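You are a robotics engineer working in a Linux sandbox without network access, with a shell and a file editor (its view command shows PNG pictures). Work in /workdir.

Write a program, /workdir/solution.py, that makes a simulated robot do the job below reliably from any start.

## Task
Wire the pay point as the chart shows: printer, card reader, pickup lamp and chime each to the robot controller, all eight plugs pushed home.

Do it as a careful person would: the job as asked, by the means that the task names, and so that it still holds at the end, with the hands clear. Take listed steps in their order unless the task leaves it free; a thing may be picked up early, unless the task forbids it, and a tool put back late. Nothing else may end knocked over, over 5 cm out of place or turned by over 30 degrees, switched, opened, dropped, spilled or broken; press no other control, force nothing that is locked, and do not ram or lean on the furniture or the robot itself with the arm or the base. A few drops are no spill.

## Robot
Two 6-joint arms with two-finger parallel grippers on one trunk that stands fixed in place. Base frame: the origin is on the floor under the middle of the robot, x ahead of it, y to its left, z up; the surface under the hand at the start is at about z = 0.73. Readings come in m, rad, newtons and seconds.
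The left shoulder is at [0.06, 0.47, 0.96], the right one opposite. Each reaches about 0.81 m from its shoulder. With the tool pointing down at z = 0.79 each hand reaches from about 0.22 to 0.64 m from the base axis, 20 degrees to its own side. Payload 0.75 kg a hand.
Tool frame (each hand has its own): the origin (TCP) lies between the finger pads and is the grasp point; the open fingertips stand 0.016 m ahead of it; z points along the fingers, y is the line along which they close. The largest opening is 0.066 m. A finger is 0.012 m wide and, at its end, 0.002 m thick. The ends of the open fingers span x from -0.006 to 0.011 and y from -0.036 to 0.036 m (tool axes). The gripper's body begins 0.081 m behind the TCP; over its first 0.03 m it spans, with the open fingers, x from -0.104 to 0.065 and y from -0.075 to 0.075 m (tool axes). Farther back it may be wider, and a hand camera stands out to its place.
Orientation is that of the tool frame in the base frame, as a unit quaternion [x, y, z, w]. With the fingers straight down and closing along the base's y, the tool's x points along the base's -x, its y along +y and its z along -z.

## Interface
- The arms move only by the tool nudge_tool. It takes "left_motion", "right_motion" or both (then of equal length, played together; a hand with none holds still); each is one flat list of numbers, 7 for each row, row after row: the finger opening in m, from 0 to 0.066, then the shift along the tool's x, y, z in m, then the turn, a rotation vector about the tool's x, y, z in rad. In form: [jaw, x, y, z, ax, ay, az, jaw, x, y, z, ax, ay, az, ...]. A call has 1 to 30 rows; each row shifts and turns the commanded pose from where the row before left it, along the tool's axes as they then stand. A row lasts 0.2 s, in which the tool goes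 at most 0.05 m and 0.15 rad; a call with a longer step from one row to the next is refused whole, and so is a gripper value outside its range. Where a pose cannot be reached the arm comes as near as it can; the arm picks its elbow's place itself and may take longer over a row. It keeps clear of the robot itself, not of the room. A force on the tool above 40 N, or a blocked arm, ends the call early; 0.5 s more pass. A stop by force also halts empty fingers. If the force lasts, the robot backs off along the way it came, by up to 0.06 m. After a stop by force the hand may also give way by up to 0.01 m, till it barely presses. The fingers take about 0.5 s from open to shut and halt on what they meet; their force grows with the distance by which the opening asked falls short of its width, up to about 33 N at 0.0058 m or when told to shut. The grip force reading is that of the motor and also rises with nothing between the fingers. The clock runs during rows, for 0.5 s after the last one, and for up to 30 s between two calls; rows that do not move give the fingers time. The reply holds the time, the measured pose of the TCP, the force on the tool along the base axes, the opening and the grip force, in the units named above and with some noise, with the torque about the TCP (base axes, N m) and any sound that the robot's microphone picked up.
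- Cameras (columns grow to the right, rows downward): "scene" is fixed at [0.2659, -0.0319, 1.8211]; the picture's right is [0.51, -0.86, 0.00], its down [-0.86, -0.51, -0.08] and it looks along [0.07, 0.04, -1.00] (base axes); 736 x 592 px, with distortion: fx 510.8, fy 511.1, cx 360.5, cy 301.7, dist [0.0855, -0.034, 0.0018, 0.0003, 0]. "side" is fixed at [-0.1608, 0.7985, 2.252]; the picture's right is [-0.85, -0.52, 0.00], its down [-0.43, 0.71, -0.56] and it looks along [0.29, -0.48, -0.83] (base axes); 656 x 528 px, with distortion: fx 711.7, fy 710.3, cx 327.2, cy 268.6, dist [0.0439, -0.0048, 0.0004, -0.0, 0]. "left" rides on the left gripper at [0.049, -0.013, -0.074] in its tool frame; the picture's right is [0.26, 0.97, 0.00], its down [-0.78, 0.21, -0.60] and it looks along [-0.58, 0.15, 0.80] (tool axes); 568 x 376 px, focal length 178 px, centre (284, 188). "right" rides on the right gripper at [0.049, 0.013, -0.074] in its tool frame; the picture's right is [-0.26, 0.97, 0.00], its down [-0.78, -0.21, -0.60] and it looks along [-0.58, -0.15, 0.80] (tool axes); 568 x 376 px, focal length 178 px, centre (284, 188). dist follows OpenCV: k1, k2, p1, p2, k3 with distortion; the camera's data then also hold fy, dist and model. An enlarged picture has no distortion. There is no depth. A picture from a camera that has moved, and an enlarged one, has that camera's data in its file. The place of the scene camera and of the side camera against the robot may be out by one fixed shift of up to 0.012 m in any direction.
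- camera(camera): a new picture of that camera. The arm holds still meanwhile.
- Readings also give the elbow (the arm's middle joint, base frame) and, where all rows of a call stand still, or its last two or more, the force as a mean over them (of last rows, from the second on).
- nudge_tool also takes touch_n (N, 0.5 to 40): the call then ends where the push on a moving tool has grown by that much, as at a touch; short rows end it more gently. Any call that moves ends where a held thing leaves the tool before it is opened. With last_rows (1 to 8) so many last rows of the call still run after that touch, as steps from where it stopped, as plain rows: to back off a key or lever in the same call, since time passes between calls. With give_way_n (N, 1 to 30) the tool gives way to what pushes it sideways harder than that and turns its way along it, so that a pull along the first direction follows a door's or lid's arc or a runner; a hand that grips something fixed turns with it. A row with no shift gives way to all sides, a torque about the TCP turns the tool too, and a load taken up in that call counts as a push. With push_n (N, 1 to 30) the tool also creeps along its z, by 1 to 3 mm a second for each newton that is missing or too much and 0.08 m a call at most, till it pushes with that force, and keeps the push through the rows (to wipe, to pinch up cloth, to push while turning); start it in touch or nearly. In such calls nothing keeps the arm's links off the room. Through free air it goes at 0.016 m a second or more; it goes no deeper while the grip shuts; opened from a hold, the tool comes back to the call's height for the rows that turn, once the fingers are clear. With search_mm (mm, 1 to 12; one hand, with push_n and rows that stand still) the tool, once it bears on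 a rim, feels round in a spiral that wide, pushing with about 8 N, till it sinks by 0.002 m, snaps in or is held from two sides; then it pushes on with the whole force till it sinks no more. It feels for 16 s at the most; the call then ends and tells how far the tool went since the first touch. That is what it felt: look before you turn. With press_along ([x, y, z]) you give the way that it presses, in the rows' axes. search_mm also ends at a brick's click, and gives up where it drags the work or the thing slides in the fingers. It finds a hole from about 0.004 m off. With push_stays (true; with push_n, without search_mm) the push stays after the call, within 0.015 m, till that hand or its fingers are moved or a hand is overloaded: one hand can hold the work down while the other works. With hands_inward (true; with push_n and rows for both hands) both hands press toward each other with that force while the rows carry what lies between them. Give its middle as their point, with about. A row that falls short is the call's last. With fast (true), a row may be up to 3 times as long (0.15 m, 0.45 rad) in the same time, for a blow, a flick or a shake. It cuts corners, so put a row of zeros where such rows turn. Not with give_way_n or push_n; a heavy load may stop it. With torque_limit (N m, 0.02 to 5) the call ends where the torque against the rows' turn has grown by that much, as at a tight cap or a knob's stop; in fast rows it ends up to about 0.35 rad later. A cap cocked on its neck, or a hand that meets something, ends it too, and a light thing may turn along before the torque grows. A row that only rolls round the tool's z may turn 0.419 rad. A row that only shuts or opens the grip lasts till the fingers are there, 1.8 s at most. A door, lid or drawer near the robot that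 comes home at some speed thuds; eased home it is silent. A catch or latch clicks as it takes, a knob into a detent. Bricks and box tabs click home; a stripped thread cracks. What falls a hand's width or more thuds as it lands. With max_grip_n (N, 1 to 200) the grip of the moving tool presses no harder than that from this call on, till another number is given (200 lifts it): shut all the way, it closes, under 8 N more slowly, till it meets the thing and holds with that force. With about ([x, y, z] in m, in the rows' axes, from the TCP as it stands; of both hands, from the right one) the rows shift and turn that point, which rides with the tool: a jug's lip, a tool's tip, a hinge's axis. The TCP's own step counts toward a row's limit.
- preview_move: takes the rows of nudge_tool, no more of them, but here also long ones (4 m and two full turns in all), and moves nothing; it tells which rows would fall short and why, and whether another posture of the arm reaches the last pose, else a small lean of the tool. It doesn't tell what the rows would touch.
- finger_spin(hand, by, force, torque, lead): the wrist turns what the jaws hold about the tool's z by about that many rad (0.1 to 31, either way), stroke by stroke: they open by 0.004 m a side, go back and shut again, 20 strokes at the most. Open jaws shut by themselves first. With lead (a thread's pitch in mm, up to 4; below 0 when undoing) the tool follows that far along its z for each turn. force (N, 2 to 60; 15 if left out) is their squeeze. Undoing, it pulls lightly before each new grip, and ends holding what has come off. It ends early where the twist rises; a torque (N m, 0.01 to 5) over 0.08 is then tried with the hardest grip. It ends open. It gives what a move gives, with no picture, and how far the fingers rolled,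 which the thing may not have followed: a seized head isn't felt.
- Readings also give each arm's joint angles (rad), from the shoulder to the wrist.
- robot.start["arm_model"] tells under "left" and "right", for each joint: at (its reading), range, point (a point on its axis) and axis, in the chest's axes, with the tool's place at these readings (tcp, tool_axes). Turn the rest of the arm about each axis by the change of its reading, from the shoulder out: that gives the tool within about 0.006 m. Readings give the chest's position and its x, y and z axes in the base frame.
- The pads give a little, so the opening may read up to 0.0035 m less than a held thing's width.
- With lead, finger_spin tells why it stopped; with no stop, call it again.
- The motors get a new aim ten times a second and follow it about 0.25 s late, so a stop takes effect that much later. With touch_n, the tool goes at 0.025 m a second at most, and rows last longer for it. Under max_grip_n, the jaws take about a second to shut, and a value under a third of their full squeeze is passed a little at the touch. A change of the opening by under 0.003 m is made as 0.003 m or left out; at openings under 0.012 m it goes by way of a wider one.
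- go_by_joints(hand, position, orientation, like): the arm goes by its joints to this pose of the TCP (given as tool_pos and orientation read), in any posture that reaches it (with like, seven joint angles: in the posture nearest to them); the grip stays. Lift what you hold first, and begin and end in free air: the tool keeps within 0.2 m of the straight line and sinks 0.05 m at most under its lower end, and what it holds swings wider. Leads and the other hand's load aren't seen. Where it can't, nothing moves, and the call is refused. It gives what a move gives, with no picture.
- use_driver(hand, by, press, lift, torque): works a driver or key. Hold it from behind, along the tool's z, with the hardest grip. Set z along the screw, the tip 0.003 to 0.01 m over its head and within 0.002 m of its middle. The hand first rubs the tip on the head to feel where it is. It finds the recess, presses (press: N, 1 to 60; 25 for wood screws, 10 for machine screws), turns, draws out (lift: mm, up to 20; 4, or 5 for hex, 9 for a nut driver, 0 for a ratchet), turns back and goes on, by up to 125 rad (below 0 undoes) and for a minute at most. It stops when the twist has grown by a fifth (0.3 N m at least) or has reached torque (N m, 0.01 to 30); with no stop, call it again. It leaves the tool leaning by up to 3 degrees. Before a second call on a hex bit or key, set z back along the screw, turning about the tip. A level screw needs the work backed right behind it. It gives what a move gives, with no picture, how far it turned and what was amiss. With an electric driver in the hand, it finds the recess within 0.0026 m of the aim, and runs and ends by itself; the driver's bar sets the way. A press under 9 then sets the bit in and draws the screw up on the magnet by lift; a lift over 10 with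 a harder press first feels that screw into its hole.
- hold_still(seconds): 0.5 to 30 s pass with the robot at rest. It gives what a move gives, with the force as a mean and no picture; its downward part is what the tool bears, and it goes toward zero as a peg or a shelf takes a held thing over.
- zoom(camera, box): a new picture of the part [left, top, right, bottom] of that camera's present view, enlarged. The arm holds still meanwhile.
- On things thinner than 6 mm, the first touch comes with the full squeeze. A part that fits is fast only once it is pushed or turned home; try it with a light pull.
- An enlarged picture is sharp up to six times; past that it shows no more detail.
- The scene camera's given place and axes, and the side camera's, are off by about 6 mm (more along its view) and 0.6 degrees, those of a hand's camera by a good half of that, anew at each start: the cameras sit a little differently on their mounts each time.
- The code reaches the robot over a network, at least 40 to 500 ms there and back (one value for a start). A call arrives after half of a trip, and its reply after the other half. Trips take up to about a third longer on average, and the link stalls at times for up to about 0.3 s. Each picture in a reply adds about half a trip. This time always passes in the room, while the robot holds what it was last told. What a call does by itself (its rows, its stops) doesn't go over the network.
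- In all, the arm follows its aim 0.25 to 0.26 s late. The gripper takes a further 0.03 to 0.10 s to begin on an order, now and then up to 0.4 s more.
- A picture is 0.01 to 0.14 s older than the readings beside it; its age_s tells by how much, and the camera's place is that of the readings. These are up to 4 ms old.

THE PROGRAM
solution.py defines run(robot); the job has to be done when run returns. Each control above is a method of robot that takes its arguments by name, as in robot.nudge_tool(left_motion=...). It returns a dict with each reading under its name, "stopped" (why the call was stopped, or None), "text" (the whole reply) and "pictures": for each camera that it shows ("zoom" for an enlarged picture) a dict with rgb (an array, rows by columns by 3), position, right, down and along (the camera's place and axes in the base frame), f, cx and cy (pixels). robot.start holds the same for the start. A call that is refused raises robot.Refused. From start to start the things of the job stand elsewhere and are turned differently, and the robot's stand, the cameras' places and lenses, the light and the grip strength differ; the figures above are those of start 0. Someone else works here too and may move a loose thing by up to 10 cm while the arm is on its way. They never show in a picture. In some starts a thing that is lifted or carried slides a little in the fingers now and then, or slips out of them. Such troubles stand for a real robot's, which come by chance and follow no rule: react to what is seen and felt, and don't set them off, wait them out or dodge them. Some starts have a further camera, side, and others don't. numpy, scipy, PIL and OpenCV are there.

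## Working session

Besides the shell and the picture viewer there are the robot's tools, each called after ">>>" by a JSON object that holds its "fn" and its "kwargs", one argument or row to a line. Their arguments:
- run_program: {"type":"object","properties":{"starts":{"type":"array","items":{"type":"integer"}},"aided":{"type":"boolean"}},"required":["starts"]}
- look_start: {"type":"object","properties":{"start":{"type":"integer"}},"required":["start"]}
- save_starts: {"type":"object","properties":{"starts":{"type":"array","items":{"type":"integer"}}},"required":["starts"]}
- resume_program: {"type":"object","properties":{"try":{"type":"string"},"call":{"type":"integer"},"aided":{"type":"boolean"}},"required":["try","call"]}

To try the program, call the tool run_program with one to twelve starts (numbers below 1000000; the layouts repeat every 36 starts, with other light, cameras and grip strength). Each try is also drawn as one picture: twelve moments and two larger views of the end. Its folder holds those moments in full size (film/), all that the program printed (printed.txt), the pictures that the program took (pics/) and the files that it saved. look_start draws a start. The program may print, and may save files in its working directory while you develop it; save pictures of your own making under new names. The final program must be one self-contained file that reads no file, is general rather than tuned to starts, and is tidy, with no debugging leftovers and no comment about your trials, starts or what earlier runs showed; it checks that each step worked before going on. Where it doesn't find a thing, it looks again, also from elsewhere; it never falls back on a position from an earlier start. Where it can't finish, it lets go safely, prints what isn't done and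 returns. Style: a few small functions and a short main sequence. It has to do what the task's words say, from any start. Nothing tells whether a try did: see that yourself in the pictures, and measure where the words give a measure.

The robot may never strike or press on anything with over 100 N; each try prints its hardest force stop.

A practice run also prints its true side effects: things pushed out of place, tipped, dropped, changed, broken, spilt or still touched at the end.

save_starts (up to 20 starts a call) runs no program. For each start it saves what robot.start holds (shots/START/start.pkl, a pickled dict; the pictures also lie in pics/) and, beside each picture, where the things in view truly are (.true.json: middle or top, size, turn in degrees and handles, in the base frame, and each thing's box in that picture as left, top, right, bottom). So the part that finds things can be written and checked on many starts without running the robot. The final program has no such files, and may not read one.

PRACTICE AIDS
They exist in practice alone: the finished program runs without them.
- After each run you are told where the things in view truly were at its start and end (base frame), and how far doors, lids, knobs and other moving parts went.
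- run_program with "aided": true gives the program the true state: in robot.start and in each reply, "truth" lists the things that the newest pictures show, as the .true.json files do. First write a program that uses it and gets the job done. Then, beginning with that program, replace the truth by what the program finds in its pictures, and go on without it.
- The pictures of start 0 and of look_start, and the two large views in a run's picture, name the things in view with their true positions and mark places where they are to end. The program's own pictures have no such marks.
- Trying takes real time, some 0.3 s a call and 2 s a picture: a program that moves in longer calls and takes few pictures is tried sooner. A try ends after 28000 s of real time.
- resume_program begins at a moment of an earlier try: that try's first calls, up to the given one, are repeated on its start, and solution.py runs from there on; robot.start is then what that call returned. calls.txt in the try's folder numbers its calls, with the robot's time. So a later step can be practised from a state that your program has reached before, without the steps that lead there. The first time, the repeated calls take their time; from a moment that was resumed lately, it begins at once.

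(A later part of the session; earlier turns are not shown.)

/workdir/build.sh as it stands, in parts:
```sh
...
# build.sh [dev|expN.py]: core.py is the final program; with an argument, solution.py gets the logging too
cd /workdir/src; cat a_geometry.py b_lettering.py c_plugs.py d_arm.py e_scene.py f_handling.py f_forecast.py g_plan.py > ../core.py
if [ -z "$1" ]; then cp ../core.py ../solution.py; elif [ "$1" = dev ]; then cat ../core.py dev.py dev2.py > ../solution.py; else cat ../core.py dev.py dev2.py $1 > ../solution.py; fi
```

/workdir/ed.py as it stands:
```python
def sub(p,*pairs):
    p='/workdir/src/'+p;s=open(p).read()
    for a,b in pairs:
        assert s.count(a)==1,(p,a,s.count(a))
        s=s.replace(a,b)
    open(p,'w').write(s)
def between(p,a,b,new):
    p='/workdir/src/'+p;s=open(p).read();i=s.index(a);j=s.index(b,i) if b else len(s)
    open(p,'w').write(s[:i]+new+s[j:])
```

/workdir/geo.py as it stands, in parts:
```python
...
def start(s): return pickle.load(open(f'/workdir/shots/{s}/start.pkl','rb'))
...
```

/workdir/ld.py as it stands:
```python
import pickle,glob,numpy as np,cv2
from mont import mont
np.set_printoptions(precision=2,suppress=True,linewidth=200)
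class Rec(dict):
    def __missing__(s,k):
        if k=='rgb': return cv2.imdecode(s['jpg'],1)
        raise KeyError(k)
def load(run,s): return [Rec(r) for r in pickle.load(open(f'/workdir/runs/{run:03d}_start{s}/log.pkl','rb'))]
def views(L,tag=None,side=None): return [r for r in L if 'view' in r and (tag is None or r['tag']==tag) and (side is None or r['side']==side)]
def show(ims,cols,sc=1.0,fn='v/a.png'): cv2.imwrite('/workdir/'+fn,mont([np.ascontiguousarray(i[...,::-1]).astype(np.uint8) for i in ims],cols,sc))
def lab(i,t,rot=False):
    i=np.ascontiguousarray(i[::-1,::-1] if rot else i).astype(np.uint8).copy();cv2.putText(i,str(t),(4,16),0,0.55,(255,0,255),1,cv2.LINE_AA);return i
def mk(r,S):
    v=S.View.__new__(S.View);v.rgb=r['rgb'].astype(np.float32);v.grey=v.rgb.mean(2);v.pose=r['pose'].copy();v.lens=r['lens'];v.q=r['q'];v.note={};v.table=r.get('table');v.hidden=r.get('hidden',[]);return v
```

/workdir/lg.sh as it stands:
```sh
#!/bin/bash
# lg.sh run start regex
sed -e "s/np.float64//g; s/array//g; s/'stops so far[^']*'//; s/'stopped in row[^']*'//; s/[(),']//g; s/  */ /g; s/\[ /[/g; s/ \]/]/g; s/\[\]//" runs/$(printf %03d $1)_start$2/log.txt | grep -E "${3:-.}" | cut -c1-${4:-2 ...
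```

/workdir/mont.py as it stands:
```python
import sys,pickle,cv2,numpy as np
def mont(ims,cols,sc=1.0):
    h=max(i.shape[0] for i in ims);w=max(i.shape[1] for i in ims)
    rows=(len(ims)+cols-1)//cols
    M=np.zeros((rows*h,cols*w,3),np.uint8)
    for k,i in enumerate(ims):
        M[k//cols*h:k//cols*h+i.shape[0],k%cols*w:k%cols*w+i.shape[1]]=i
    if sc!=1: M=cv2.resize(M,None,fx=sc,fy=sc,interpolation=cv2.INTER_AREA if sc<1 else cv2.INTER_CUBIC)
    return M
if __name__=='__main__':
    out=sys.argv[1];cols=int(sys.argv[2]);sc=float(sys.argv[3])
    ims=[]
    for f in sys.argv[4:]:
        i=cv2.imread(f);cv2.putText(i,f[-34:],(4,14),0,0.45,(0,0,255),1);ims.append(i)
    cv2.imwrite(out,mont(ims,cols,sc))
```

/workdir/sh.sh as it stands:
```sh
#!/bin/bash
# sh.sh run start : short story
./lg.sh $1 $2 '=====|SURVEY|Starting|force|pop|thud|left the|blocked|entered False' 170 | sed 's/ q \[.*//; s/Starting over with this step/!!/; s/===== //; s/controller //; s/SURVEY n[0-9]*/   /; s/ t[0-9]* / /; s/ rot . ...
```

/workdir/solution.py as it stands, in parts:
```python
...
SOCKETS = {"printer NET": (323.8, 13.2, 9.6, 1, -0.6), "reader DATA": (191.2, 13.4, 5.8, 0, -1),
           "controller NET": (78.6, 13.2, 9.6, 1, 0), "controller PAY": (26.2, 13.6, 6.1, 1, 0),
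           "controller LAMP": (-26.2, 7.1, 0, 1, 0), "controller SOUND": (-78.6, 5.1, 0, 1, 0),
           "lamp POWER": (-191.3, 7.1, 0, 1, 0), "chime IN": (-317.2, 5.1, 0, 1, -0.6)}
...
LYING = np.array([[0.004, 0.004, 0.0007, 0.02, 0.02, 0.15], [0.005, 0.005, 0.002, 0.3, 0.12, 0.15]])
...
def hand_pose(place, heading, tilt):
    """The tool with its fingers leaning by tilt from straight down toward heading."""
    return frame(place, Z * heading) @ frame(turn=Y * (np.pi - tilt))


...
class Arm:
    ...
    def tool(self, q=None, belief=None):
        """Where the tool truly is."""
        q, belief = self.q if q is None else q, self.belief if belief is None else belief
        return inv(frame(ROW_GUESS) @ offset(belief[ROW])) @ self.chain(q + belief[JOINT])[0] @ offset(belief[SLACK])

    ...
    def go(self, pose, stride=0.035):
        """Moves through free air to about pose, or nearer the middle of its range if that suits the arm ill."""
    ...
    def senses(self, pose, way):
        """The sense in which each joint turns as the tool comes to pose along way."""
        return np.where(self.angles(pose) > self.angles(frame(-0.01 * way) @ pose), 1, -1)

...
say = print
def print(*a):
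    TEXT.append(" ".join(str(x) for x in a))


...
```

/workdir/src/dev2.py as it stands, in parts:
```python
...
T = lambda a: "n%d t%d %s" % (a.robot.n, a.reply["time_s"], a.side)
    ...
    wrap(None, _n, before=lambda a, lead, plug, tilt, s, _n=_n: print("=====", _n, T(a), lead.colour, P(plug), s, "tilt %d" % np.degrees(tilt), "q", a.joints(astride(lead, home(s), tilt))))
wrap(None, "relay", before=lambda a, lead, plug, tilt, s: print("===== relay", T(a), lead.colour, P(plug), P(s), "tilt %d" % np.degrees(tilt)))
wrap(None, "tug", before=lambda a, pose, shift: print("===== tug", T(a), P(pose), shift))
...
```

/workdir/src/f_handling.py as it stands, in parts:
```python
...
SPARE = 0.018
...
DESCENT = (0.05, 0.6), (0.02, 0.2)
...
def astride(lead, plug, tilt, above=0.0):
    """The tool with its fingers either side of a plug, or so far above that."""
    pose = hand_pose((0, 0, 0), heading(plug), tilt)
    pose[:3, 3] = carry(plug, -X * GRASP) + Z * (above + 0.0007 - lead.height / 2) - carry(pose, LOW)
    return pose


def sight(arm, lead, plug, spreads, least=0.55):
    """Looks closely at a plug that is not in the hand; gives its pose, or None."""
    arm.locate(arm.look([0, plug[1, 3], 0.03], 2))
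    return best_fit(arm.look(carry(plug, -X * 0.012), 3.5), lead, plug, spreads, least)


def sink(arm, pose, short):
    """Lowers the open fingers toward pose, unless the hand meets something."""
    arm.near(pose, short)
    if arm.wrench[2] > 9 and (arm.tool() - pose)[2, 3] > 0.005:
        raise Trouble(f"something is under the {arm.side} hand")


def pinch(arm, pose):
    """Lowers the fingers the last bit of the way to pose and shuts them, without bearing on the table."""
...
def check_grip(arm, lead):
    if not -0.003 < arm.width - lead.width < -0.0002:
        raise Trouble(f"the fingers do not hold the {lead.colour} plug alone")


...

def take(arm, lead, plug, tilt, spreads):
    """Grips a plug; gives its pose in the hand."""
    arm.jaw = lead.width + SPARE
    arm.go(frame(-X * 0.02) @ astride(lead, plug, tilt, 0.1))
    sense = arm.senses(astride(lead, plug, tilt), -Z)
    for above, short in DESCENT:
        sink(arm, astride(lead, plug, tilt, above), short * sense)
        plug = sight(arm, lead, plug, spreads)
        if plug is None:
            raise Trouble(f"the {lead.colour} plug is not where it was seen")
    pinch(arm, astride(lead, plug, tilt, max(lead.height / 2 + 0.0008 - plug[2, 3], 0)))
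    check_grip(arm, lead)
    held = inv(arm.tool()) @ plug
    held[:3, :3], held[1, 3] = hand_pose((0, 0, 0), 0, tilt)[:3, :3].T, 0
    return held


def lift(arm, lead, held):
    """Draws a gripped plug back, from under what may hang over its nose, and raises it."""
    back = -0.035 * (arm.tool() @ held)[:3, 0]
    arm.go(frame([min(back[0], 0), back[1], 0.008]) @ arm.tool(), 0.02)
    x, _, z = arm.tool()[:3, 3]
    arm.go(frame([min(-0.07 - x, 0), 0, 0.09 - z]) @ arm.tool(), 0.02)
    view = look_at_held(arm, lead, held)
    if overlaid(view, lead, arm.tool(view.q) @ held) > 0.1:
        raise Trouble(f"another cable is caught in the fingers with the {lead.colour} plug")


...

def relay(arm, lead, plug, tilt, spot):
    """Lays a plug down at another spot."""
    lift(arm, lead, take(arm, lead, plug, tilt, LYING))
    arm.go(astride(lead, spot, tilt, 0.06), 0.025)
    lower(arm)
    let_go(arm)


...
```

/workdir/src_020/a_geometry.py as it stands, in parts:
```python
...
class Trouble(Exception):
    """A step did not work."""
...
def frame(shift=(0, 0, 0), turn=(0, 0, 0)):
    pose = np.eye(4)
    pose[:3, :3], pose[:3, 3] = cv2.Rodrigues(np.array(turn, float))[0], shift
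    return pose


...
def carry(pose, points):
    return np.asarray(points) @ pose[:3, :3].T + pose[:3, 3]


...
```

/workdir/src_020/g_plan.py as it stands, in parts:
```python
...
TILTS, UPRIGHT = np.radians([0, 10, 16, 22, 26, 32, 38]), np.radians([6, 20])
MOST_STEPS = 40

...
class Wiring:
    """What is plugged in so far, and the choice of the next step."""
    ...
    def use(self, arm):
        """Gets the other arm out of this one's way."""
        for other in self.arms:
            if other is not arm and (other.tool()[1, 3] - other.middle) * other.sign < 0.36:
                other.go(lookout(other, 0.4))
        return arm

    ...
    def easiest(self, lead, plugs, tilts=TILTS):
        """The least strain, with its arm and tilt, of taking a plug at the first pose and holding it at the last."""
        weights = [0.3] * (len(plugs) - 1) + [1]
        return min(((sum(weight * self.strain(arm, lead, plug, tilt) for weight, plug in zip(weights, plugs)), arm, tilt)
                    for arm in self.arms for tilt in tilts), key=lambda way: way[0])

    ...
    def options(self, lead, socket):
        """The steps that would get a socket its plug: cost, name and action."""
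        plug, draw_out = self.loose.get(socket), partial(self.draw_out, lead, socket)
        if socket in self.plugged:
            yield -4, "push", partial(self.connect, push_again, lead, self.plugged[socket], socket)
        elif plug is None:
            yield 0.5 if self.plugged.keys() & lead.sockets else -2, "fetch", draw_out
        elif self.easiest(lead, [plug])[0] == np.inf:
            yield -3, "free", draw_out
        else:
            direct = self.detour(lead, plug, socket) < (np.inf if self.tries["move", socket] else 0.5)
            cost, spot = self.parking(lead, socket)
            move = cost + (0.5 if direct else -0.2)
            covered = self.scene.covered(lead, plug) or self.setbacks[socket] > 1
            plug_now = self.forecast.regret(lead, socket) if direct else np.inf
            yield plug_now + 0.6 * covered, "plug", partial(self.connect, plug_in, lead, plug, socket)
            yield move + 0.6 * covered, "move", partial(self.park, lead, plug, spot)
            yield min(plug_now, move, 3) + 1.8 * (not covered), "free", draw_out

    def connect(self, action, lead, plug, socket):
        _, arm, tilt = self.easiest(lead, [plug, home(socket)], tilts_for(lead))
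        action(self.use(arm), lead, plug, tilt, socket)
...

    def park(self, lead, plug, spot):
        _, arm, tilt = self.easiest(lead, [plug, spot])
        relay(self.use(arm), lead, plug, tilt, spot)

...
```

View /workdir/v/a.png

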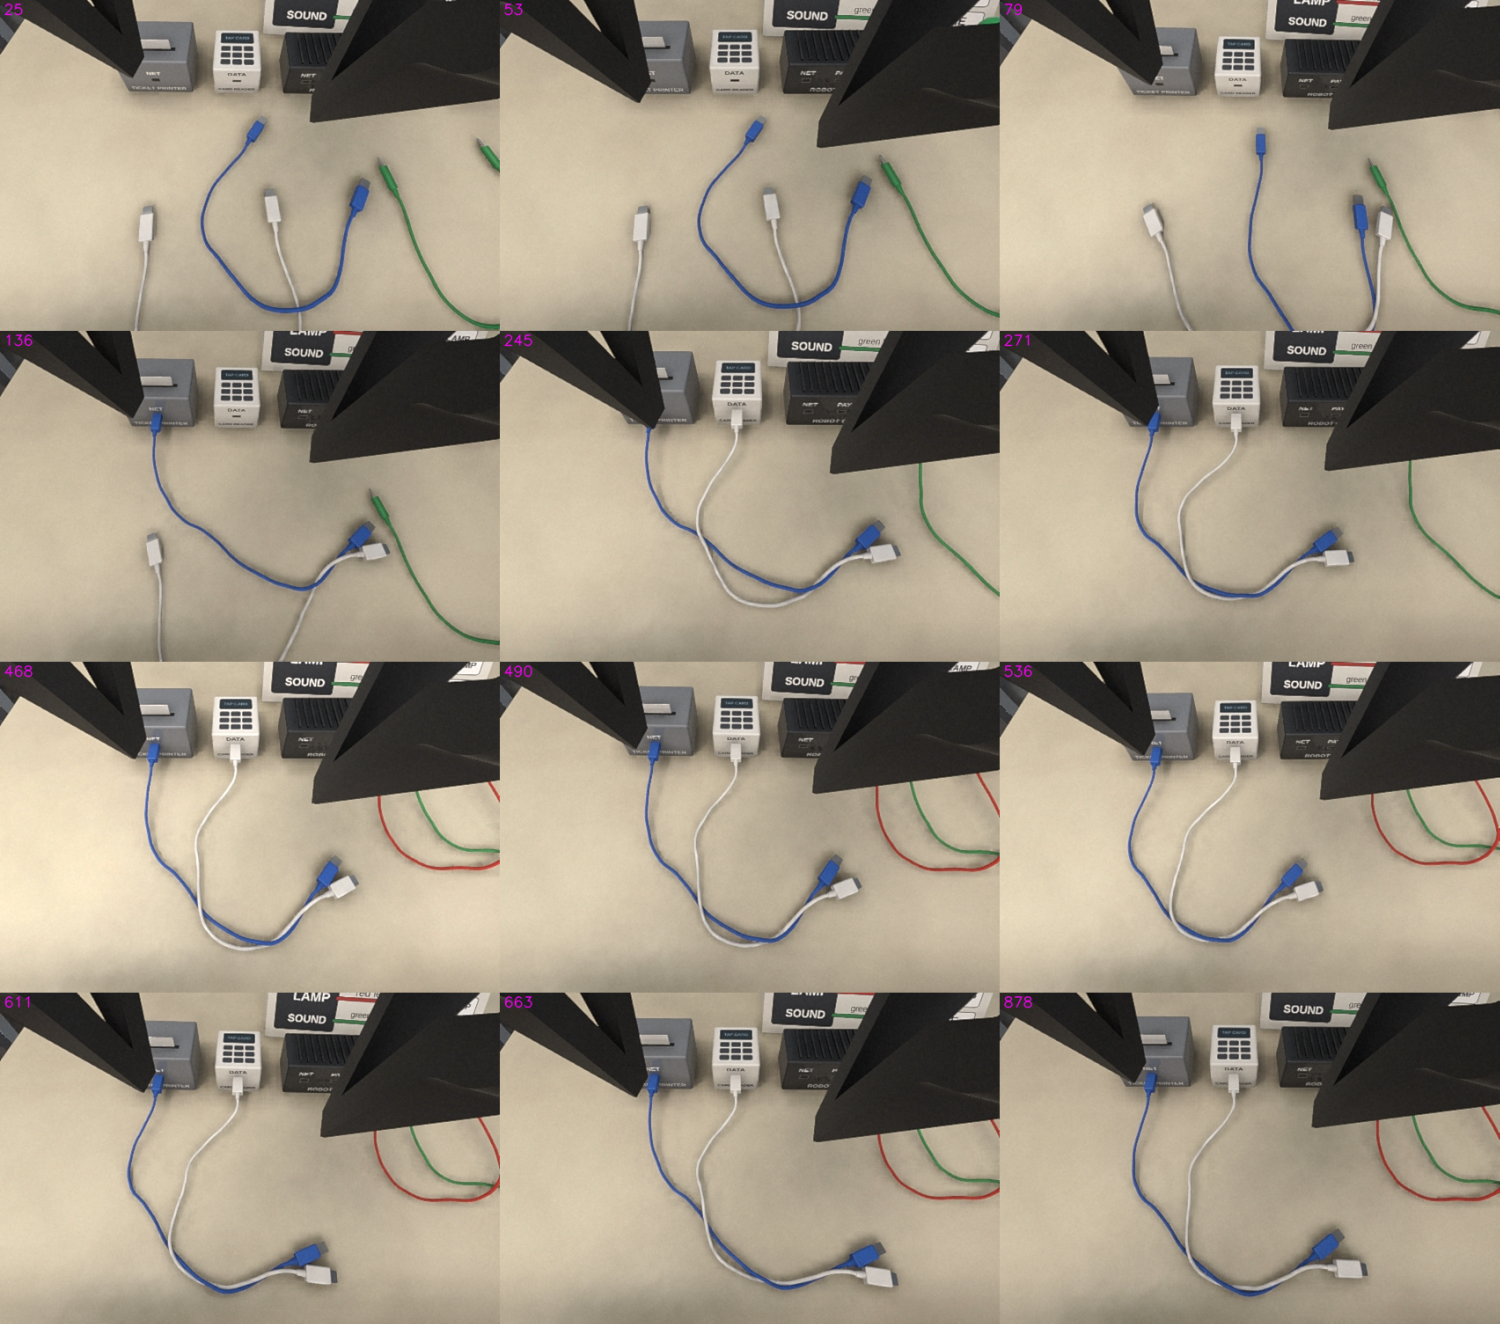

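View /workdir/v/b.png

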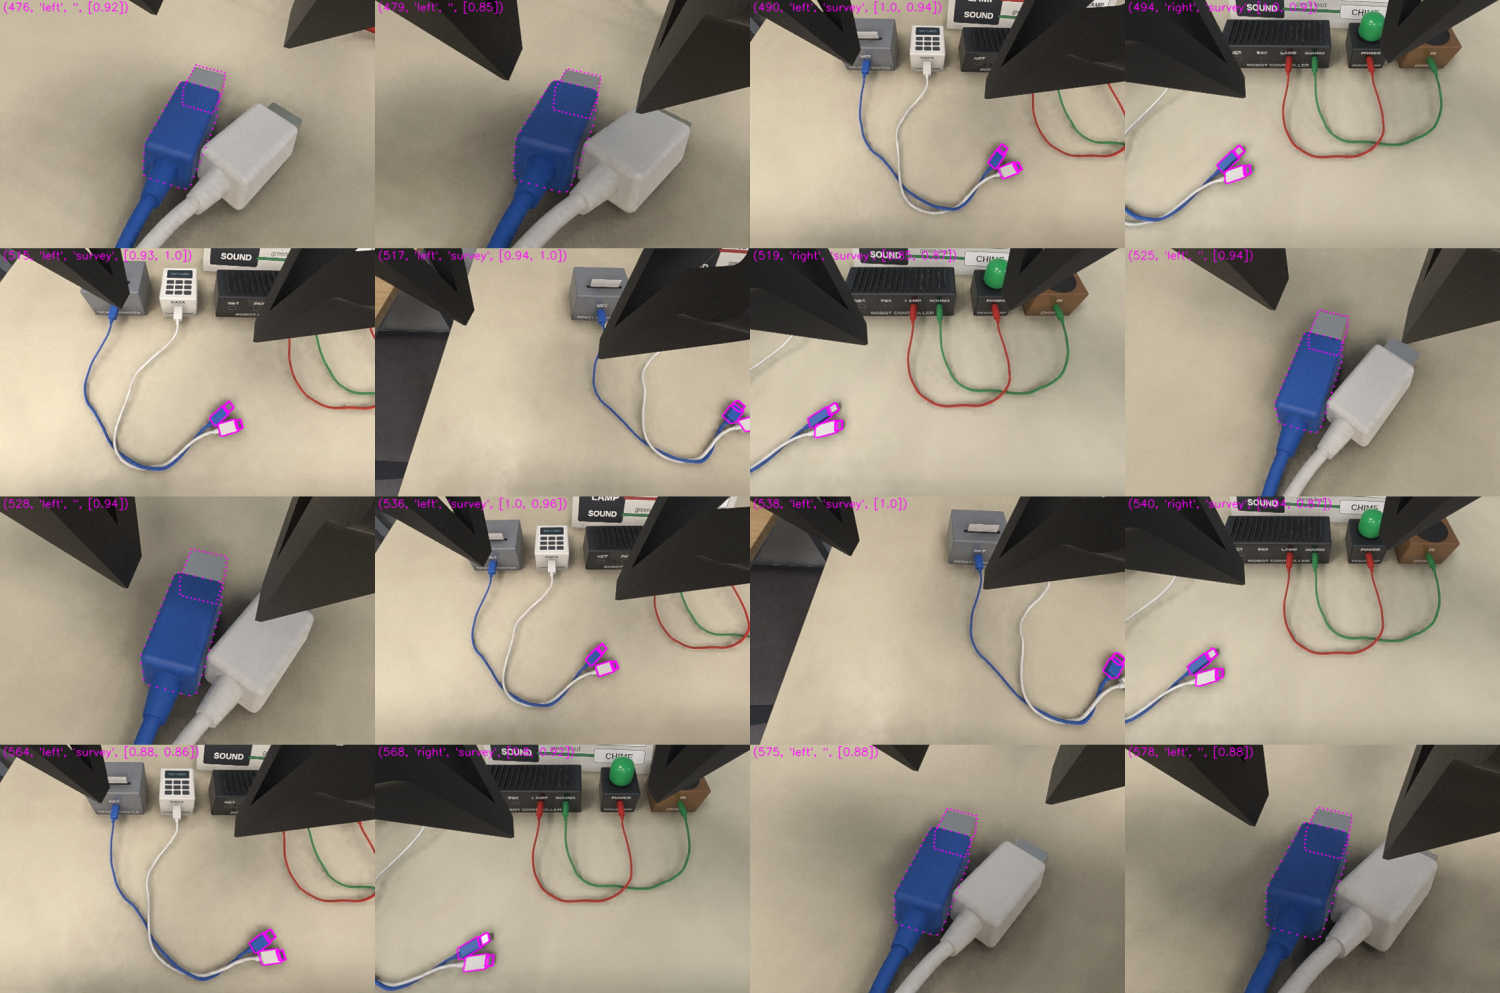

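```bash
cd /workdir && cat src/e_scene.py src/f_forecast.py
```

```text
# ---------------------------------------------------------------- the table

# Opposite corners of printer, reader, controller, lamp, the lamp's dome and chime.
BOXES = MM * np.array([[(0, 266, 0), (90, 382, 92)], [(0, 152, 0), (76, 230, 72)], [(0, -110, 0), (72, 110, 80)],
                       [(0, -228, 0), (72, -154, 73)], [(11, -216, 73), (61, -166, 129)], [(0, -365, 0), (72, -269, 78)]])
CHART = MM * np.array([(90, -400, 0), (300, 400, 300)])


def grid(*axes):
    return np.stack(np.meshgrid(*axes, indexing="ij"), -1).reshape(-1, len(axes))


def boost(image):
    """Scales a map of one colour so that the cable, which may be faint in it, shows in full."""
    thin = cv2.morphologyEx(image, cv2.MORPH_TOPHAT, np.ones((7, 7)))
    crest = thin[(thin > 0.2) & (thin >= np.minimum(cv2.dilate(thin, np.ones((1, 5))), cv2.dilate(thin, np.ones((5, 1)))))]
    return np.minimum(image / max(np.median(crest), 0.35), 1) if len(crest) > 80 else image


def tints(view):
    """For each lead, how much each pixel has its colour; not a number where the table is hidden."""
    smooth = cv2.GaussianBlur(view.rgb, (0, 0), 0.7)
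    hidden = cv2.dilate(shade(view, view.hidden + [grid(*box.T) for box in [*BOXES, CHART]]), np.ones((3, 3)))
    maps = {lead: lead.likeness(smooth, view.table) * (1 - hidden) for lead in LEADS}
    # Metal tips and the fringe of the blue lead look white, too.
    maps[WHITE] *= 1 - cv2.dilate(maps[BLUE], np.ones((7, 7)))
    _, labels, stats, _ = cv2.connectedComponentsWithStats(np.uint8(maps[WHITE] > 0.45))
    maps[WHITE] *= (np.hypot(*stats[:, 2:4].T) > 26)[labels]
    return {lead: np.where(hidden, np.float32("nan"), image if lead is WHITE else boost(image)) for lead, image in maps.items()}


def find_plugs(view, lead, tint):
    """What looks like this lead's plugs, lying on the table in a picture, each with a score."""
    corner = np.array([0.12, 0.62, lead.height / 2])
    plan = view.flatten(np.nan_to_num(tint), corner, -Y * MM, -X * MM, (1240, 460))
    blobs = cv2.morphologyEx(np.uint8(plan > 0.5), cv2.MORPH_OPEN, cv2.getStructuringElement(cv2.MORPH_ELLIPSE, (9, 9)))
    _, _, stats, middles = cv2.connectedComponentsWithStats(cv2.dilate(blobs, np.ones((7, 7))))
    half, side = lead.length / 2, lead.width / 2 + 0.008
    probes = np.array([(x, y, 1) for x in np.linspace(-half, half, 5) * 0.9 for y in (-0.003, 0.003)]
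                      + [(-half - x, 0, 1.5) for x in (0.006, 0.01, 0.014, 0.018)]
                      + [(half + x, 0, -1) for x in (0.016, 0.02, 0.024)]
                      + [(x, y, -0.7) for x in (-half, 0, half) for y in (-side, side)])
    for area, (column, row) in zip(stats[1:, cv2.CC_STAT_AREA], middles[1:]):
        if 0.9 < area * MM * MM / (lead.length * lead.width) < 5:
            poses = [frame(corner - [row * MM, column * MM, 0], Z * a) for a in np.radians(np.arange(0, 360, 4))]
            points = np.array([carry(pose, probes * [1, 1, 0]) for pose in poses])
            scores = sample(plan, (corner - points)[..., 1::-1] / MM) @ probes[:, 2] / 16
            best = np.convolve(np.tile(scores, 3), np.ones(5), "same")[90:180].argmax()
            if scores[best] > 0.45:
                pose, quality = fit_plug(view, lead, poses[best] @ frame(X * half), LYING[0])
                yield scores[best] + quality, pose


class Scene:
    """The table as the hand cameras see it from above."""

    def __init__(self, views):
        self.views = [(view, tints(view)) for view in views]
        self.bold = {lead: [cv2.dilate(np.nan_to_num(maps[lead]), np.ones((4, 4))) + 0 * maps[lead] for _, maps in self.views]
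                     for lead in LEADS}
        self.plugs = {lead: self.lying(lead) for lead in LEADS}

    def shows(self, lead, points):
        """From 0 to 1, how much all the pictures that see a point have the lead's colour there."""
        values = []
        for (view, _), image in zip(self.views, self.bold[lead]):
            pixels = view.project(points).clip(0, np.subtract(view.grey.shape[::-1], 1)).round().astype(int)
            values.append(np.where(view.sees(points), image[pixels[..., 1], pixels[..., 0]], np.nan))
        return np.nan_to_num(np.fmin.reduce(values))

    def lying(self, lead):
        """The lead's plugs that lie on the table, the clearest first."""
        found, plugs = [plug for view, maps in self.views for plug in find_plugs(view, lead, maps[lead])], []
        for score, pose in sorted(found, key=lambda plug: -plug[0]):
            body = carry(pose, grid(np.arange(-27, 0, 3), [0], [0]) * MM)
            apart = all(norm(body[4] - carry(other, X * -0.015)) > 0.012 for other in plugs)
            if score > 1.15 and apart and self.shows(lead, body).mean() > 0.5:
                plugs.append(pose)
        return plugs[:2]

    def covered(self, lead, pose, back=-26, front=-4, others=LEADS):
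        """Whether another lead lies or hangs where the fingers come down beside a plug's pose."""
        side = lead.width / MM / 2 + 12
        points = carry(pose, grid(np.arange(back, front, 3), np.arange(-side, side, 3), np.arange(2, 46, 3) - lead.height / MM / 2) * MM)
        return any((self.shows(other, points) > 0.5).sum() > 5 for other in others if other is not lead)

    def breaks(self, upper, lower):
        """In how many pixels one lead breaks the line of another."""
        turns, count = np.linspace(0, np.pi, 24, endpoint=False), 0
        steps = (np.c_[np.cos(turns), np.sin(turns)][:, None] * np.arange(7, 14, 2)[:, None]).reshape(-1, 2)
        for _, maps in self.views:
            line = np.nan_to_num(maps[lower])
            above = cv2.dilate(np.nan_to_num(maps[upper]), np.ones((13, 13) if upper is WHITE else (1, 1))) > 0.5
            gaps = np.argwhere(above & (maps[lower] < 0.3) & (cv2.dilate(line, np.ones((17, 17))) > 0.5))
            if len(gaps):
                sides = [sample(line, gaps[:, None, ::-1] + way * steps).reshape(len(gaps), 24, -1).mean(-1) for way in (-1, 1)]
                count += (np.minimum(*sides).max(1) - line[tuple(gaps.T)] > 0.45).sum()
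        return count

    def pile(self):
        """The pairs of leads of which the first lies on the second."""
        counts = {pair: self.breaks(*pair) for pair in permutations(LEADS, 2)}
        return frozenset(pair for pair, count in counts.items() if count > 2 + counts[pair[::-1]] / 3)

    def cable(self, lead):
        """Poses, like those of a plug, by which the fingers would grip a bare stretch of the lead's cable."""
        points = grid(np.arange(-280, -20, 3), np.arange(-620, 620, 3), [2.5]) * MM
        points = points[self.shows(lead, points) > 0.5]
        turns = [frame(turn=Z * a) for a in np.radians(np.arange(-90, 90, 10))]
        probes = np.r_[grid(np.arange(-16, 17, 4), [0], [0]), grid([-8, 0, 8], [-12, -9, 9, 12], [0])] * MM
        values = self.shows(lead, points[:, None, None] + np.array([carry(turn, probes) for turn in turns]))
        scores = values[..., :9].mean(-1) - values[..., 9:].max(-1)
        return [frame([x, y, lead.height / 2]) @ turns[np.convolve(np.tile(row, 3), np.ones(3), "same")[18:36].argmax()]
                @ frame(X * 0.014) for (x, y, _), row in zip(points, scores) if row.max() > 0.55]


# ---------------------------------------------------------------- looking ahead

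# The length of a cable, and the longest way that it spans with some slack to spare.
CABLE, SPAN = 0.36, 0.29
# A lead is pictured by its two ends, the left one first: each is a plug's (x, y, heading).
HOMES = [tuple((0, SOCKETS[socket][0] * MM, 0) for socket in lead.sockets) for lead in LEADS]
# Leads whose sockets alternate: they cross in the end anyway.
NEIGHBOURS = {BLUE, WHITE}, {GREEN, RED}


def end_of(plug):
    return plug[0, 3], plug[1, 3], heading(plug)


def is_home(end):
    return any(end in homes for homes in HOMES)


def lying(lead, end):
    return frame([*end[:2], lead.height / 2], Z * end[2])


@lru_cache(4096)
def behind(end, length=0.042):
    """A point on a plug's axis; unless told otherwise, where the cable leaves it."""
    return np.array([end[0] - length * np.cos(end[2]), end[1] - length * np.sin(end[2])])


@lru_cache(4096)
def course(a, b):
    """Points along the way that a lead is likely to take between two ends."""
    bow, t = 0.58 * np.sqrt(max(CABLE ** 2 - norm(behind(a) - behind(b)) ** 2, 0)), np.linspace(0, 1, 40)[:, None]
    knots = behind(a), behind((*behind(a), a[2] / 2), bow), behind((*behind(b), b[2] / 2), bow), behind(b)
    cable = sum(share * t ** i * (1 - t) ** (3 - i) * knot for i, (share, knot) in enumerate(zip((1, 3, 3, 1), knots)))
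    return np.r_[[behind(a, 0), behind(a, 0.02)], cable, [behind(b, 0.02), behind(b, 0)]]


@lru_cache(4096)
def follow(ends, side, goal):
    """A lead's ends once one is at goal and has dragged the other along, and how much that loops or strains it."""
    other = ends[1 - side]
    gap, fixed = behind(goal) - behind(other), is_home(other)
    excess = max(norm(gap) - SPAN, 0)
    if excess and not fixed:
        turn = np.interp(excess, [0, 0.03], [other[2], -0.85 * np.sign(gap[1])])
        other = *(behind(other) + gap * excess / norm(gap) - behind((0, 0, turn))), turn
    looped = np.interp(-gap[1] if side else gap[1], [-0.02, 0.06], [5, 0])
    return (other, goal) if side else (goal, other), looped + excess * (40 if fixed else 1.5)


@lru_cache(4096)
def meeting(ends, after, theirs):
    """As a lead moves: which of its ends pass another lead's, how many of those its bend sweeps, and whether they part."""
    bends = [np.float32([(1, pair[0][1]), *course(*pair), (1, pair[1][1])]) for pair in (ends, after)]
    within = [[cv2.pointPolygonTest(bend, behind(end, 0.015), False) > 0 for bend in bends] for end in theirs if not is_home(end)]
    before, after, theirs = ([behind(end)[1] for end in pair] for pair in (ends, after, theirs))
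    passing = [any((old - y) * (new - y) < 0 for y in theirs) for old, new in zip(before, after)]
    return passing, within.count([True, False]), min(after) > max(theirs) or max(after) < min(theirs)


class Forecast:
    """Reckons how much the leads will be in each other's way, whichever plug is moved next.

    A layout holds the ends of all leads; a pile holds pairs of leads, of which the first lies on the second.
    """

    def __init__(self, scene, plugs):
        self.scene, self.pile = scene, scene.pile()
        self.layout = tuple(tuple(end_of(plugs[socket]) if socket in plugs else end for socket, end in zip(lead.sockets, homes))
                            for lead, homes in zip(LEADS, HOMES))
        self.covers, self.rests = {}, {}

    def cover(self, lead, end, other, theirs):
        """How likely it is that another lead is in the way of gripping a plug."""
        if (lead, end, theirs) not in self.covers:
            gap = norm(course(*theirs) - behind(end, 0.015), axis=1).min()
            self.covers[lead, end, theirs] = (self.scene.covered(lead, lying(lead, end), others=[other]) if theirs in self.layout
                                              else np.interp(gap, [0.018, 0.04, 0.07], [1, 0.2, 0]))
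        return self.covers[lead, end, theirs]

    def move(self, layout, pile, index, side, goal):
        """The cost of bringing one end to goal, and of all the wiring after that."""
        lead, ends = LEADS[index], layout[index]
        after, cost = follow(ends, side, goal)
        for other, theirs in zip(LEADS, layout):
            if other is not lead:
                passing, swept, apart = meeting(ends, after, theirs)
                cost += 2 * self.cover(lead, ends[side], other, theirs) + 0.7 * swept
                # A plug that is carried over a lead which lies on its own cable hooks the two together.
                if (other, lead) in pile:
                    cost += (0.4 if {lead, other} in NEIGHBOURS else 4) * (passing[side] + 0.25 * passing[1 - side])
                if apart:
                    pile = pile - {(lead, other), (other, lead)}
                elif passing[side]:
                    pile = pile | {(lead, other)}
        return cost + self.rest((*layout[:index], after, *layout[index + 1:]), pile)

    def rest(self, layout, pile):
        """The cost of plugging in all loose ends in the best order."""
        if (layout, pile) not in self.rests:
            self.rests[layout, pile] = min((self.move(layout, pile, index, side, goal) for index, homes in enumerate(HOMES)
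                                            for side, goal in enumerate(homes) if layout[index][side] != goal), default=0)
        return self.rests[layout, pile]

    def regret(self, lead, socket, pose=None):
        """What it adds to the cost if the plug for this socket goes to pose, or else home, right now."""
        index, side = LEADS.index(lead), lead.sockets.index(socket)
        goal = HOMES[index][side] if pose is None else end_of(pose)
        return self.move(self.layout, self.pile, index, side, goal) - self.rest(self.layout, self.pile)
```

```bash
cd /workdir && grep -l "arm_model\|resume" src/exp*.py src/old*; ls runs | head -30; sed -n 465,472p runs/021_start182/calls.txt | cut -c1-150; cat src/c_plugs.py; ls shots | head -50 | tr '\n' ' '
```

```text
003_start0
004_start18
004_start24
004_start4
005_start0
005_start20
006_start0
006_start1
006_start10
006_start11
006_start12
006_start2
006_start3
006_start5
006_start6
006_start7
006_start8
006_start9
007_start0
007_start5
008_start0
008_start5
009_start0
009_start5
010_start0
010_start1
010_start2
011_start0
011_start1
011_start5
465 1081.6 s nudge_tool
466 1082.0 s zoom
467 1086.9 s nudge_tool
468 1087.3 s zoom
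469 1092.7 s nudge_tool
470 1093.1 s zoom
471 1104.1 s nudge_tool
472 1105.4 s nudge_tool


# ---------------------------------------------------------------- the plugs

def solid(back, front, width, height, radius):
    """Points on a bar along x with rounded edges (mm); without height it is round."""
    turns = (np.arange(32) + 0.5) * np.pi / 16
    circle = np.c_[np.cos(turns), np.sin(turns)]
    core = np.sign(circle) * (np.array([width, height]) / 2 - radius) if height else circle * (width / 2 - radius)
    return MM * np.concatenate([np.c_[np.full(32, end + way * radius * (np.sin(a) - 1)), core + circle * radius * np.cos(a)]
                                for end, way in ((back, -1), (front, 1)) for a in np.linspace(0, np.pi / 2, 4)])


class Lead:
    """A lead and its plugs. A plug's frame is on its axis where body and metal tip meet; x points forward."""

    def __init__(self, colour, body, tip, sockets):
        self.colour, self.sockets = colour, sockets
        self.length, self.width, self.height = 0.03, body[0] * MM, (body[1] or body[0]) * MM
        self.reach = tip[0] * MM
        self.body = solid(-30, 0, *body, 2) if body[1] else np.r_[solid(-30, -1, *body, 1), solid(-1, 0, *body, 0.05)]
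        self.tip = solid(-1, tip[0] - 1, *tip[1:], 0.2)
        self.boot = np.r_[solid(-30, -29, 9, 0, 0.1), solid(-42, -30, 6, 0, 0.1)]

    def likeness(self, rgb, table):
        """From 0 to 1, how much each pixel has the lead's colour, given the table's."""
        tones = np.log(rgb + 10) - np.log(table + 10)
        r, g, b = np.moveaxis(tones, -1, 0)
        if self.colour == "white":
            hue = np.minimum((b - (r + g) / 2) / 0.08, 3 - np.ptp(tones, axis=-1) / 0.2)
            return np.clip(np.minimum(hue, (g + 0.7) / 0.25), 0, 1).astype(np.float32)
        hue = dict(red=(r - np.maximum(g, b) - 0.25) / 0.6, green=(g - (r + b) / 2 - np.maximum(b - g, 0) * 2) / 0.5,
                   blue=(b - np.maximum(r, g) - 0.15) / 0.5)[self.colour]
        return np.clip(hue, 0, 1).astype(np.float32)

    def parts(self, inside, outside):
        """From 0 to 1, how much two samples of colour and likeness look like the two sides of a plug's outline."""
        change = inside - outside
        if self.colour == "white":
            return inside[..., 3] * np.clip(np.maximum(2 * change[..., 3], change[..., 2] / 15), 0, 1)
        return np.clip(2 * change[..., 3], 0, 1)


BLUE = Lead("blue", (15, 14), (13, 11.7, 8), ("printer NET", "controller NET"))
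WHITE = Lead("white", (17, 12), (9, 12, 4.5), ("reader DATA", "controller PAY"))
GREEN = Lead("green", (12, 0), (14, 3.5, 0), ("controller SOUND", "chime IN"))
RED = Lead("red", (13, 0), (9.5, 5.5, 0), ("controller LAMP", "lamp POWER"))
LEADS = [BLUE, GREEN, WHITE, RED]


def shade(view, solids):
    """The pixels that these convex solids cover."""
    mask = np.zeros(view.grey.shape, np.uint8)
    for points in solids:
        cv2.fillConvexPoly(mask, cv2.convexHull(np.clip(view.project(points), -9999, 9999).round().astype(np.int32)), 1)
    return mask


def overlaid(view, lead, pose):
    """The share of a plug's top, toward its front, that shows the colour of another lead."""
    top = cv2.erode(shade(view, [carry(pose, np.maximum(lead.body, [-0.018, -1, 0.002]))]), np.ones((15, 15)))
    smooth = cv2.GaussianBlur(view.rgb, (0, 0), 1.5)
    colours = {other: other.likeness(smooth, view.table) > 0.5 for other in LEADS}
    foreign = cv2.morphologyEx(np.uint8(~colours.pop(lead) & (sum(colours.values()) > 0)), cv2.MORPH_OPEN, np.ones((9, 9)))
    return (foreign * top > shade(view, view.hidden[:1])).sum() / max(top.sum(), 1)


# How far a plug may be shifted and turned from where it is looked for, the likeliest case first.
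LYING = np.array([[0.004, 0.004, 0.0007, 0.02, 0.02, 0.15], [0.005, 0.005, 0.002, 0.3, 0.12, 0.15]])
HELD = np.outer([0.07, 0.35, 1, 2.5], [0.003, 0.0005, 0.003, 0.01, 0.1, 0.01])
PLUGGED = np.array([[0.004, 0.0005, 0.0005, 0.02, 0.05, 0.07]])


def fit_plug(view, lead, pose, spread):
    """Draws a plug's pose to its outline in a picture; also gives the share of the outline that fits."""
    pixel = norm(pose[:3, 3] - view.pose[:3, 3]) / view.lens[0, 0]
    smooth = cv2.GaussianBlur(view.rgb, (0, 0), 0.8)
    layers, dice = np.dstack([smooth, lead.likeness(smooth, view.table)]), np.random.default_rng(0)

    def contrast(pixels, normals, gap):
        inside, outside = (sample(layers, pixels + normals * way * gap) for way in (-1, 1))
        return norm((inside - outside)[..., :3], axis=-1), lead.parts(inside, outside)

    def rim(now):
        points, normals = outline(view, lead.body, now, 120)
        covered = shade(view, [carry(now, lead.boot), *view.hidden[:1]])
        shown = (sample(covered, view.project(carry(now, points))[None] + normals * 2)[0] == 0) & view.sees(carry(now, points))
        return points[shown], normals[shown]

    six = np.zeros(6)
    for width, gap in ((1.2, 1.2), (0.4, 0.7)):
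        points, normals = rim(pose @ offset(six))
        if len(points) < 30:
            return pose, 0
        trials = six + dice.normal(size=(4000, 6)) * spread * width * (np.arange(4000) > 0)[:, None]
        moved = np.einsum("nij,mj->nmi", Rotation.from_rotvec(trials[:, 3:]).as_matrix(), points) + trials[:, None, :3]
        edge, parts = contrast(view.project(carry(pose, moved)), normals, max(1.5, gap * MM / pixel))
        six = trials[((np.minimum(edge / 20, 1) * parts).mean(1) - 0.005 * ((trials / spread) ** 2).sum(1)).argmax()]
    for reach in np.maximum(np.array([1.5, 1, 0.6]) * MM / pixel, 2.5):
        points, normals = rim(pose @ offset(six))
        if len(points) < 30:
            return pose, 0
        pixels, steps = view.project(carry(pose @ offset(six), points)), np.linspace(-reach, reach, 33)
        lines = pixels[:, None] + normals[:, None] * steps[:, None]
        scores = contrast(lines, normals[:, None], 1)[0] * contrast(lines, normals[:, None], max(1.5, 0.4 * MM / pixel))[1]
        along, strength = strongest(scores, steps)
        good, pixels = strength > 4, pixels + normals * along[:, None]

        def errors(trial):
            return ((view.project(carry(pose @ offset(trial), points)) - pixels) * normals).sum(1)[good] * 3 / reach

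        six = estimate(errors, np.zeros(6), np.diag(spread ** 2), six)[0]
    return pose @ offset(six), (abs(errors(six)) < 1.5).sum() / len(points)


def best_fit(view, lead, pose, spreads, least=0.55):
    """The plug's pose, or None; a wider spread is tried while the fit is poor, and has to fit clearly better."""
    plug, quality = None, least - 0.1
    for spread in spreads:
        if quality < 0.85:
            fit = fit_plug(view, lead, pose, spread)
            plug, quality = fit if fit[1] > quality + 0.1 else (plug, quality)
    return plug
0 1 10 11 12 13 14 15 16 17 18 19 2 20 21 22 23 24 25 26 27 28 29 3 30 31 32 33 34 35 4 5 6 7 8 9 
```

>>> {"fn": "save_starts", "kwargs": {
  "starts": [182]
}}

```text
shots/182: start.pkl, pics/000_scene.true.json, pics/000_right.true.json, pics/000_left.true.json, pics/000_side.true.json
```

```bash
cd /workdir && cp -r src src_021 && python - <<'E'
from ed import *
between('f_handling.py','def take(arm, lead','def lift(arm',
'''def take(arm, lead, plug, tilt, spreads, snug=False):
    """Grips a plug and gives its pose in the hand. A snug grip is by the nose and needs little room beside it."""
    arm.jaw, hold = (lead.width + 0.006, frame(X * 0.011)) if snug else (lead.width + SPARE, frame())
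    arm.go(frame(-X * 0.02) @ astride(lead, plug, tilt, 0.1))
    sense = arm.senses(astride(lead, plug, tilt), -Z)
    for above, short in DESCENT:
        sink(arm, astride(lead, plug @ hold, tilt, above), short * sense)
        plug = sight(arm, lead, plug, spreads)
        if plug is None:
            raise Trouble(f"the {lead.colour} plug is not where it was seen")
    pinch(arm, astride(lead, plug @ hold, tilt, max(lead.height / 2 + 0.0008 - plug[2, 3], 0)))
    check_grip(arm, lead)
    held = inv(arm.tool()) @ plug
    held[:3, :3], held[1, 3] = hand_pose((0, 0, 0), 0, tilt)[:3, :3].T, 0
    return held


''')
sub('f_handling.py',('''def relay(arm, lead, plug, tilt, spot):
    """Lays a plug down at another spot."""
    lift(arm, lead, take(arm, lead, plug, tilt, LYING))''','''def relay(arm, lead, plug, tilt, spot, snug):
    """Lays a plug down at another spot."""
    lift(arm, lead, take(arm, lead, plug, tilt, LYING, snug))'''))
sub('g_plan.py',('MOST_STEPS = 40','MOST_STEPS = 60'),
('''            yield min(plug_now, move, 3) + 1.8 * (not covered), "free", draw_out
''','''            yield min(plug_now, move, 3) + 1.8 * (not covered), "free", draw_out
            if any(0 < norm(carry(other, -X * 0.015) - carry(plug, -X * 0.015)) < 0.028 for other in self.loose.values()):
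                yield cost - 1, "part", partial(self.park, lead, plug, spot, snug=True)
'''),
('''    def park(self, lead, plug, spot):
        _, arm, tilt = self.easiest(lead, [plug, spot])
        relay(self.use(arm), lead, plug, tilt, spot)''','''    def park(self, lead, plug, spot, snug=False):
        _, arm, tilt = self.easiest(lead, [plug, spot])
        relay(self.use(arm), lead, plug, tilt, spot, snug)'''))
sub('dev2.py',('lambda a, lead, plug, tilt, s: print("===== relay", T(a),','lambda a, lead, plug, tilt, s, snug: print("===== relay" + " snug" * snug, T(a),'))
import pickle
st=pickle.load(open('shots/182/start.pkl','rb'))
open('src/exp9.py','w').write('''

MODEL = %r
_run = run
def run(robot):
    class R:
        Refused = robot.Refused
        def __getattr__(s, n): return getattr(robot, n)
    r = R(); r.start = dict(robot.start)
    say("keys", "arm_model" in r.start)
    r.start.setdefault("arm_model", MODEL)
    r.start["pictures"] = {s: robot.camera(camera=s)["pictures"][s] for s in ("left", "right")}
    _run(r)
_init = Wiring.__init__
def init(w, arms):
    _init(w, arms)
    for s in SOCKETS: w.tries["plug", s] = 1e-6
Wiring.__init__ = init
''' % st['arm_model'])
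E
grep -n "def frame" -A6 src/a_geometry.py; ./build.sh exp9.py; python -c "import solution"; tail -22 solution.py | cut -c1-150
```

```text
32:def frame(shift=(0, 0, 0), turn=(0, 0, 0)):
33-    pose = np.eye(4)
34-    pose[:3, :3], pose[:3, 3] = cv2.Rodrigues(np.array(turn, float))[0], shift
35-    return pose
36-
37-
38-def offset(six):
wrap(None, "inspect", lambda r, a, lead, s: print("  INSPECT n%d" % a.robot.n, s, None if r is None else (step(home(s), r) * 1000).round(1)))
wrap(Wiring, "survey", lambda r, w: print("SURVEY n%d" % w.arms[0].robot.n, " ".join(l.colour[0] + ":" + "".join(P(p) + "C" * w.scene.covered(l, p) fo
wrap(None, "calibrate", lambda r, a: print("CAL", a.side, "row", (ROW_GUESS + a.belief[ROW][:3]) * 1000, "mount", a.belief[MOUNT][:3] * 1000))
wrap(Arm, "unbend", lambda r, a: print("  unbent n%d F" % a.robot.n, a.wrench[:3]))


MODEL = {'left': {'at': [1.05016, 0.25255, 0.0, 1.20131, 0.00087, 1.71007, 1.04545], 'range': [[-3.05433, 3.05433], [-1.81514, 1.22173], [0.0, 0.0], [
_run = run
def run(robot):
    class R:
        Refused = robot.Refused
        def __getattr__(s, n): return getattr(robot, n)
    r = R(); r.start = dict(robot.start)
    say("keys", "arm_model" in r.start)
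    r.start.setdefault("arm_model", MODEL)
    r.start["pictures"] = {s: robot.camera(camera=s)["pictures"][s] for s in ("left", "right")}
    _run(r)
_init = Wiring.__init__
def init(w, arms):
    _init(w, arms)
    for s in SOCKETS: w.tries["plug", s] = 1e-6
Wiring.__init__ = init
```

>>> {"fn": "resume_program", "kwargs": {
  "try": "021_start182",
  "call": 470
}}

```text
start 182: the program ran to its end; ended at 1907 s after 390 calls; force stops 0; side effects: none; picture: runs/023_start182/film.png
truly, at the start (base frame, m): blue lead middle [0.331, 0.105, 0.734]; blue plug middle [0.38, -0.027, 0.737], turned -124.0 degrees; blue plug middle [0.471, 0.109, 0.737], turned -124.0 degrees; white lead middle [0.241, 0.157, 0.733]; white plug middle [0.363, 0.092, 0.736], turned -83.0 degrees; white plug middle [0.34, 0.254, 0.736], turned -82.0 degrees; red lead middle [0.422, -0.458, 0.733]; red plug middle [0.504, -0.346, 0.736], turned -72.0 degrees; red plug middle [0.554, -0.502, 0.736], turned -72.0 degrees; green lead middle [0.311, -0.176, 0.733]; green plug middle [0.407, -0.074, 0.736], turned -79.0 degrees; green plug middle [0.438, -0.235, 0.736], turned -79.0 degrees
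truly, at the end (base frame, m): blue lead middle [0.425, 0.137, 0.748]; blue plug middle [0.526, 0.028, 0.771], turned -90.0 degrees; blue plug middle [0.526, 0.272, 0.772], turned -89.0 degrees; white lead middle [0.423, 0.08, 0.749]; white plug middle [0.524, -0.024, 0.772], turned -90.0 degrees; white plug middle [0.524, 0.14, 0.772], turned -90.0 degrees; red lead middle [0.416, -0.161, 0.749]; red plug middle [0.525, -0.076, 0.772], turned -90.0 degrees; red plug middle [0.525, -0.24, 0.772], turned -90.0 degrees; green lead middle [0.424, -0.246, 0.748]; green plug middle [0.527, -0.128, 0.772], turned -90.0 degrees; green plug middle [0.527, -0.365, 0.772], turned -90.0 degrees
keys True
All eight plugs are home. 7 steps 0 troubles
```

```bash
cd /workdir; ./sh.sh 23 182; ./lg.sh 23 182 '.' 150 | sed -n '/relay snug/,/SURVEY/p' | grep -v locate; python - <<'E'
from ld import *
L=load(23,182)
V=[r for r in views(L,'survey','left')][::2]
ims=[lab(c['rgb'],c['view'],1) for c in V]
print(len(ims))
show(ims[:12],3,0.88,'v/b.png')
E
```

```text
    b:-173 57 -41C w:-193 37 -66C
relay snug n61 L blue -173 57 -41 -130 108 0 tilt 10
    b:-138 105 -9 w:-213 17 -79
plug_in n95 L blue -138 105 -9 NET tilt 32
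    w:-45 -11 -73
tug n150 L -159 141 120 [-0.04 0. 0.]
 HEARD 161 nudge_tool [heard: pop]
    b:-41 104 5C w:-38 75 -23C
push_again n187 L blue 0 323 5 printer NET tilt 22
    b:-41 103 3C w:-38 75 -23C
relay snug n218 L white -38 75 -23 -130 26 0 tilt 22
    b:-80 106 -4 w:-119 13 -32
plug_in n252 R white -119 13 -32 PAY tilt 32
    b:-24 82 -2
plug_in n308 L blue -24 82 -2 NET tilt 32
===== relay snug n61 t1229 left blue -173 57 -41 -130 108 0 tilt 10
 fit 66 blue 0.94 [-0.4 -0.2 0.4 -4. 0.2 -25.]
 fit 69 blue 0.95 [0. -0.1 -0. -1.3 -1.1 1.7]
 pinched n73 miss [1.75 -1.48 0.41] w 14.0 grip 27.5
 unbent n84 F [0.05 -0.52 -0.45]
SURVEY n95 b:-138 105 -9 g: w:-213 17 -79 r:
===== relay snug n218 t1539 left white -38 75 -23 -130 26 0 tilt 22
 fit 222 white 1.00 [-0.5 -0.5 1. -13.2 27.7 -22.7]
 fit 225 white 0.96 [-0. -0. -0.1 1.5 10.6 2.9]
 pinched n230 miss [2.04 -1.96 2.83] w 15.7 grip 28.4
 unbent n241 F [-1.23 2.83 0.81]
SURVEY n252 b:-80 106 -4 g: w:-119 13 -32 r:
7
```

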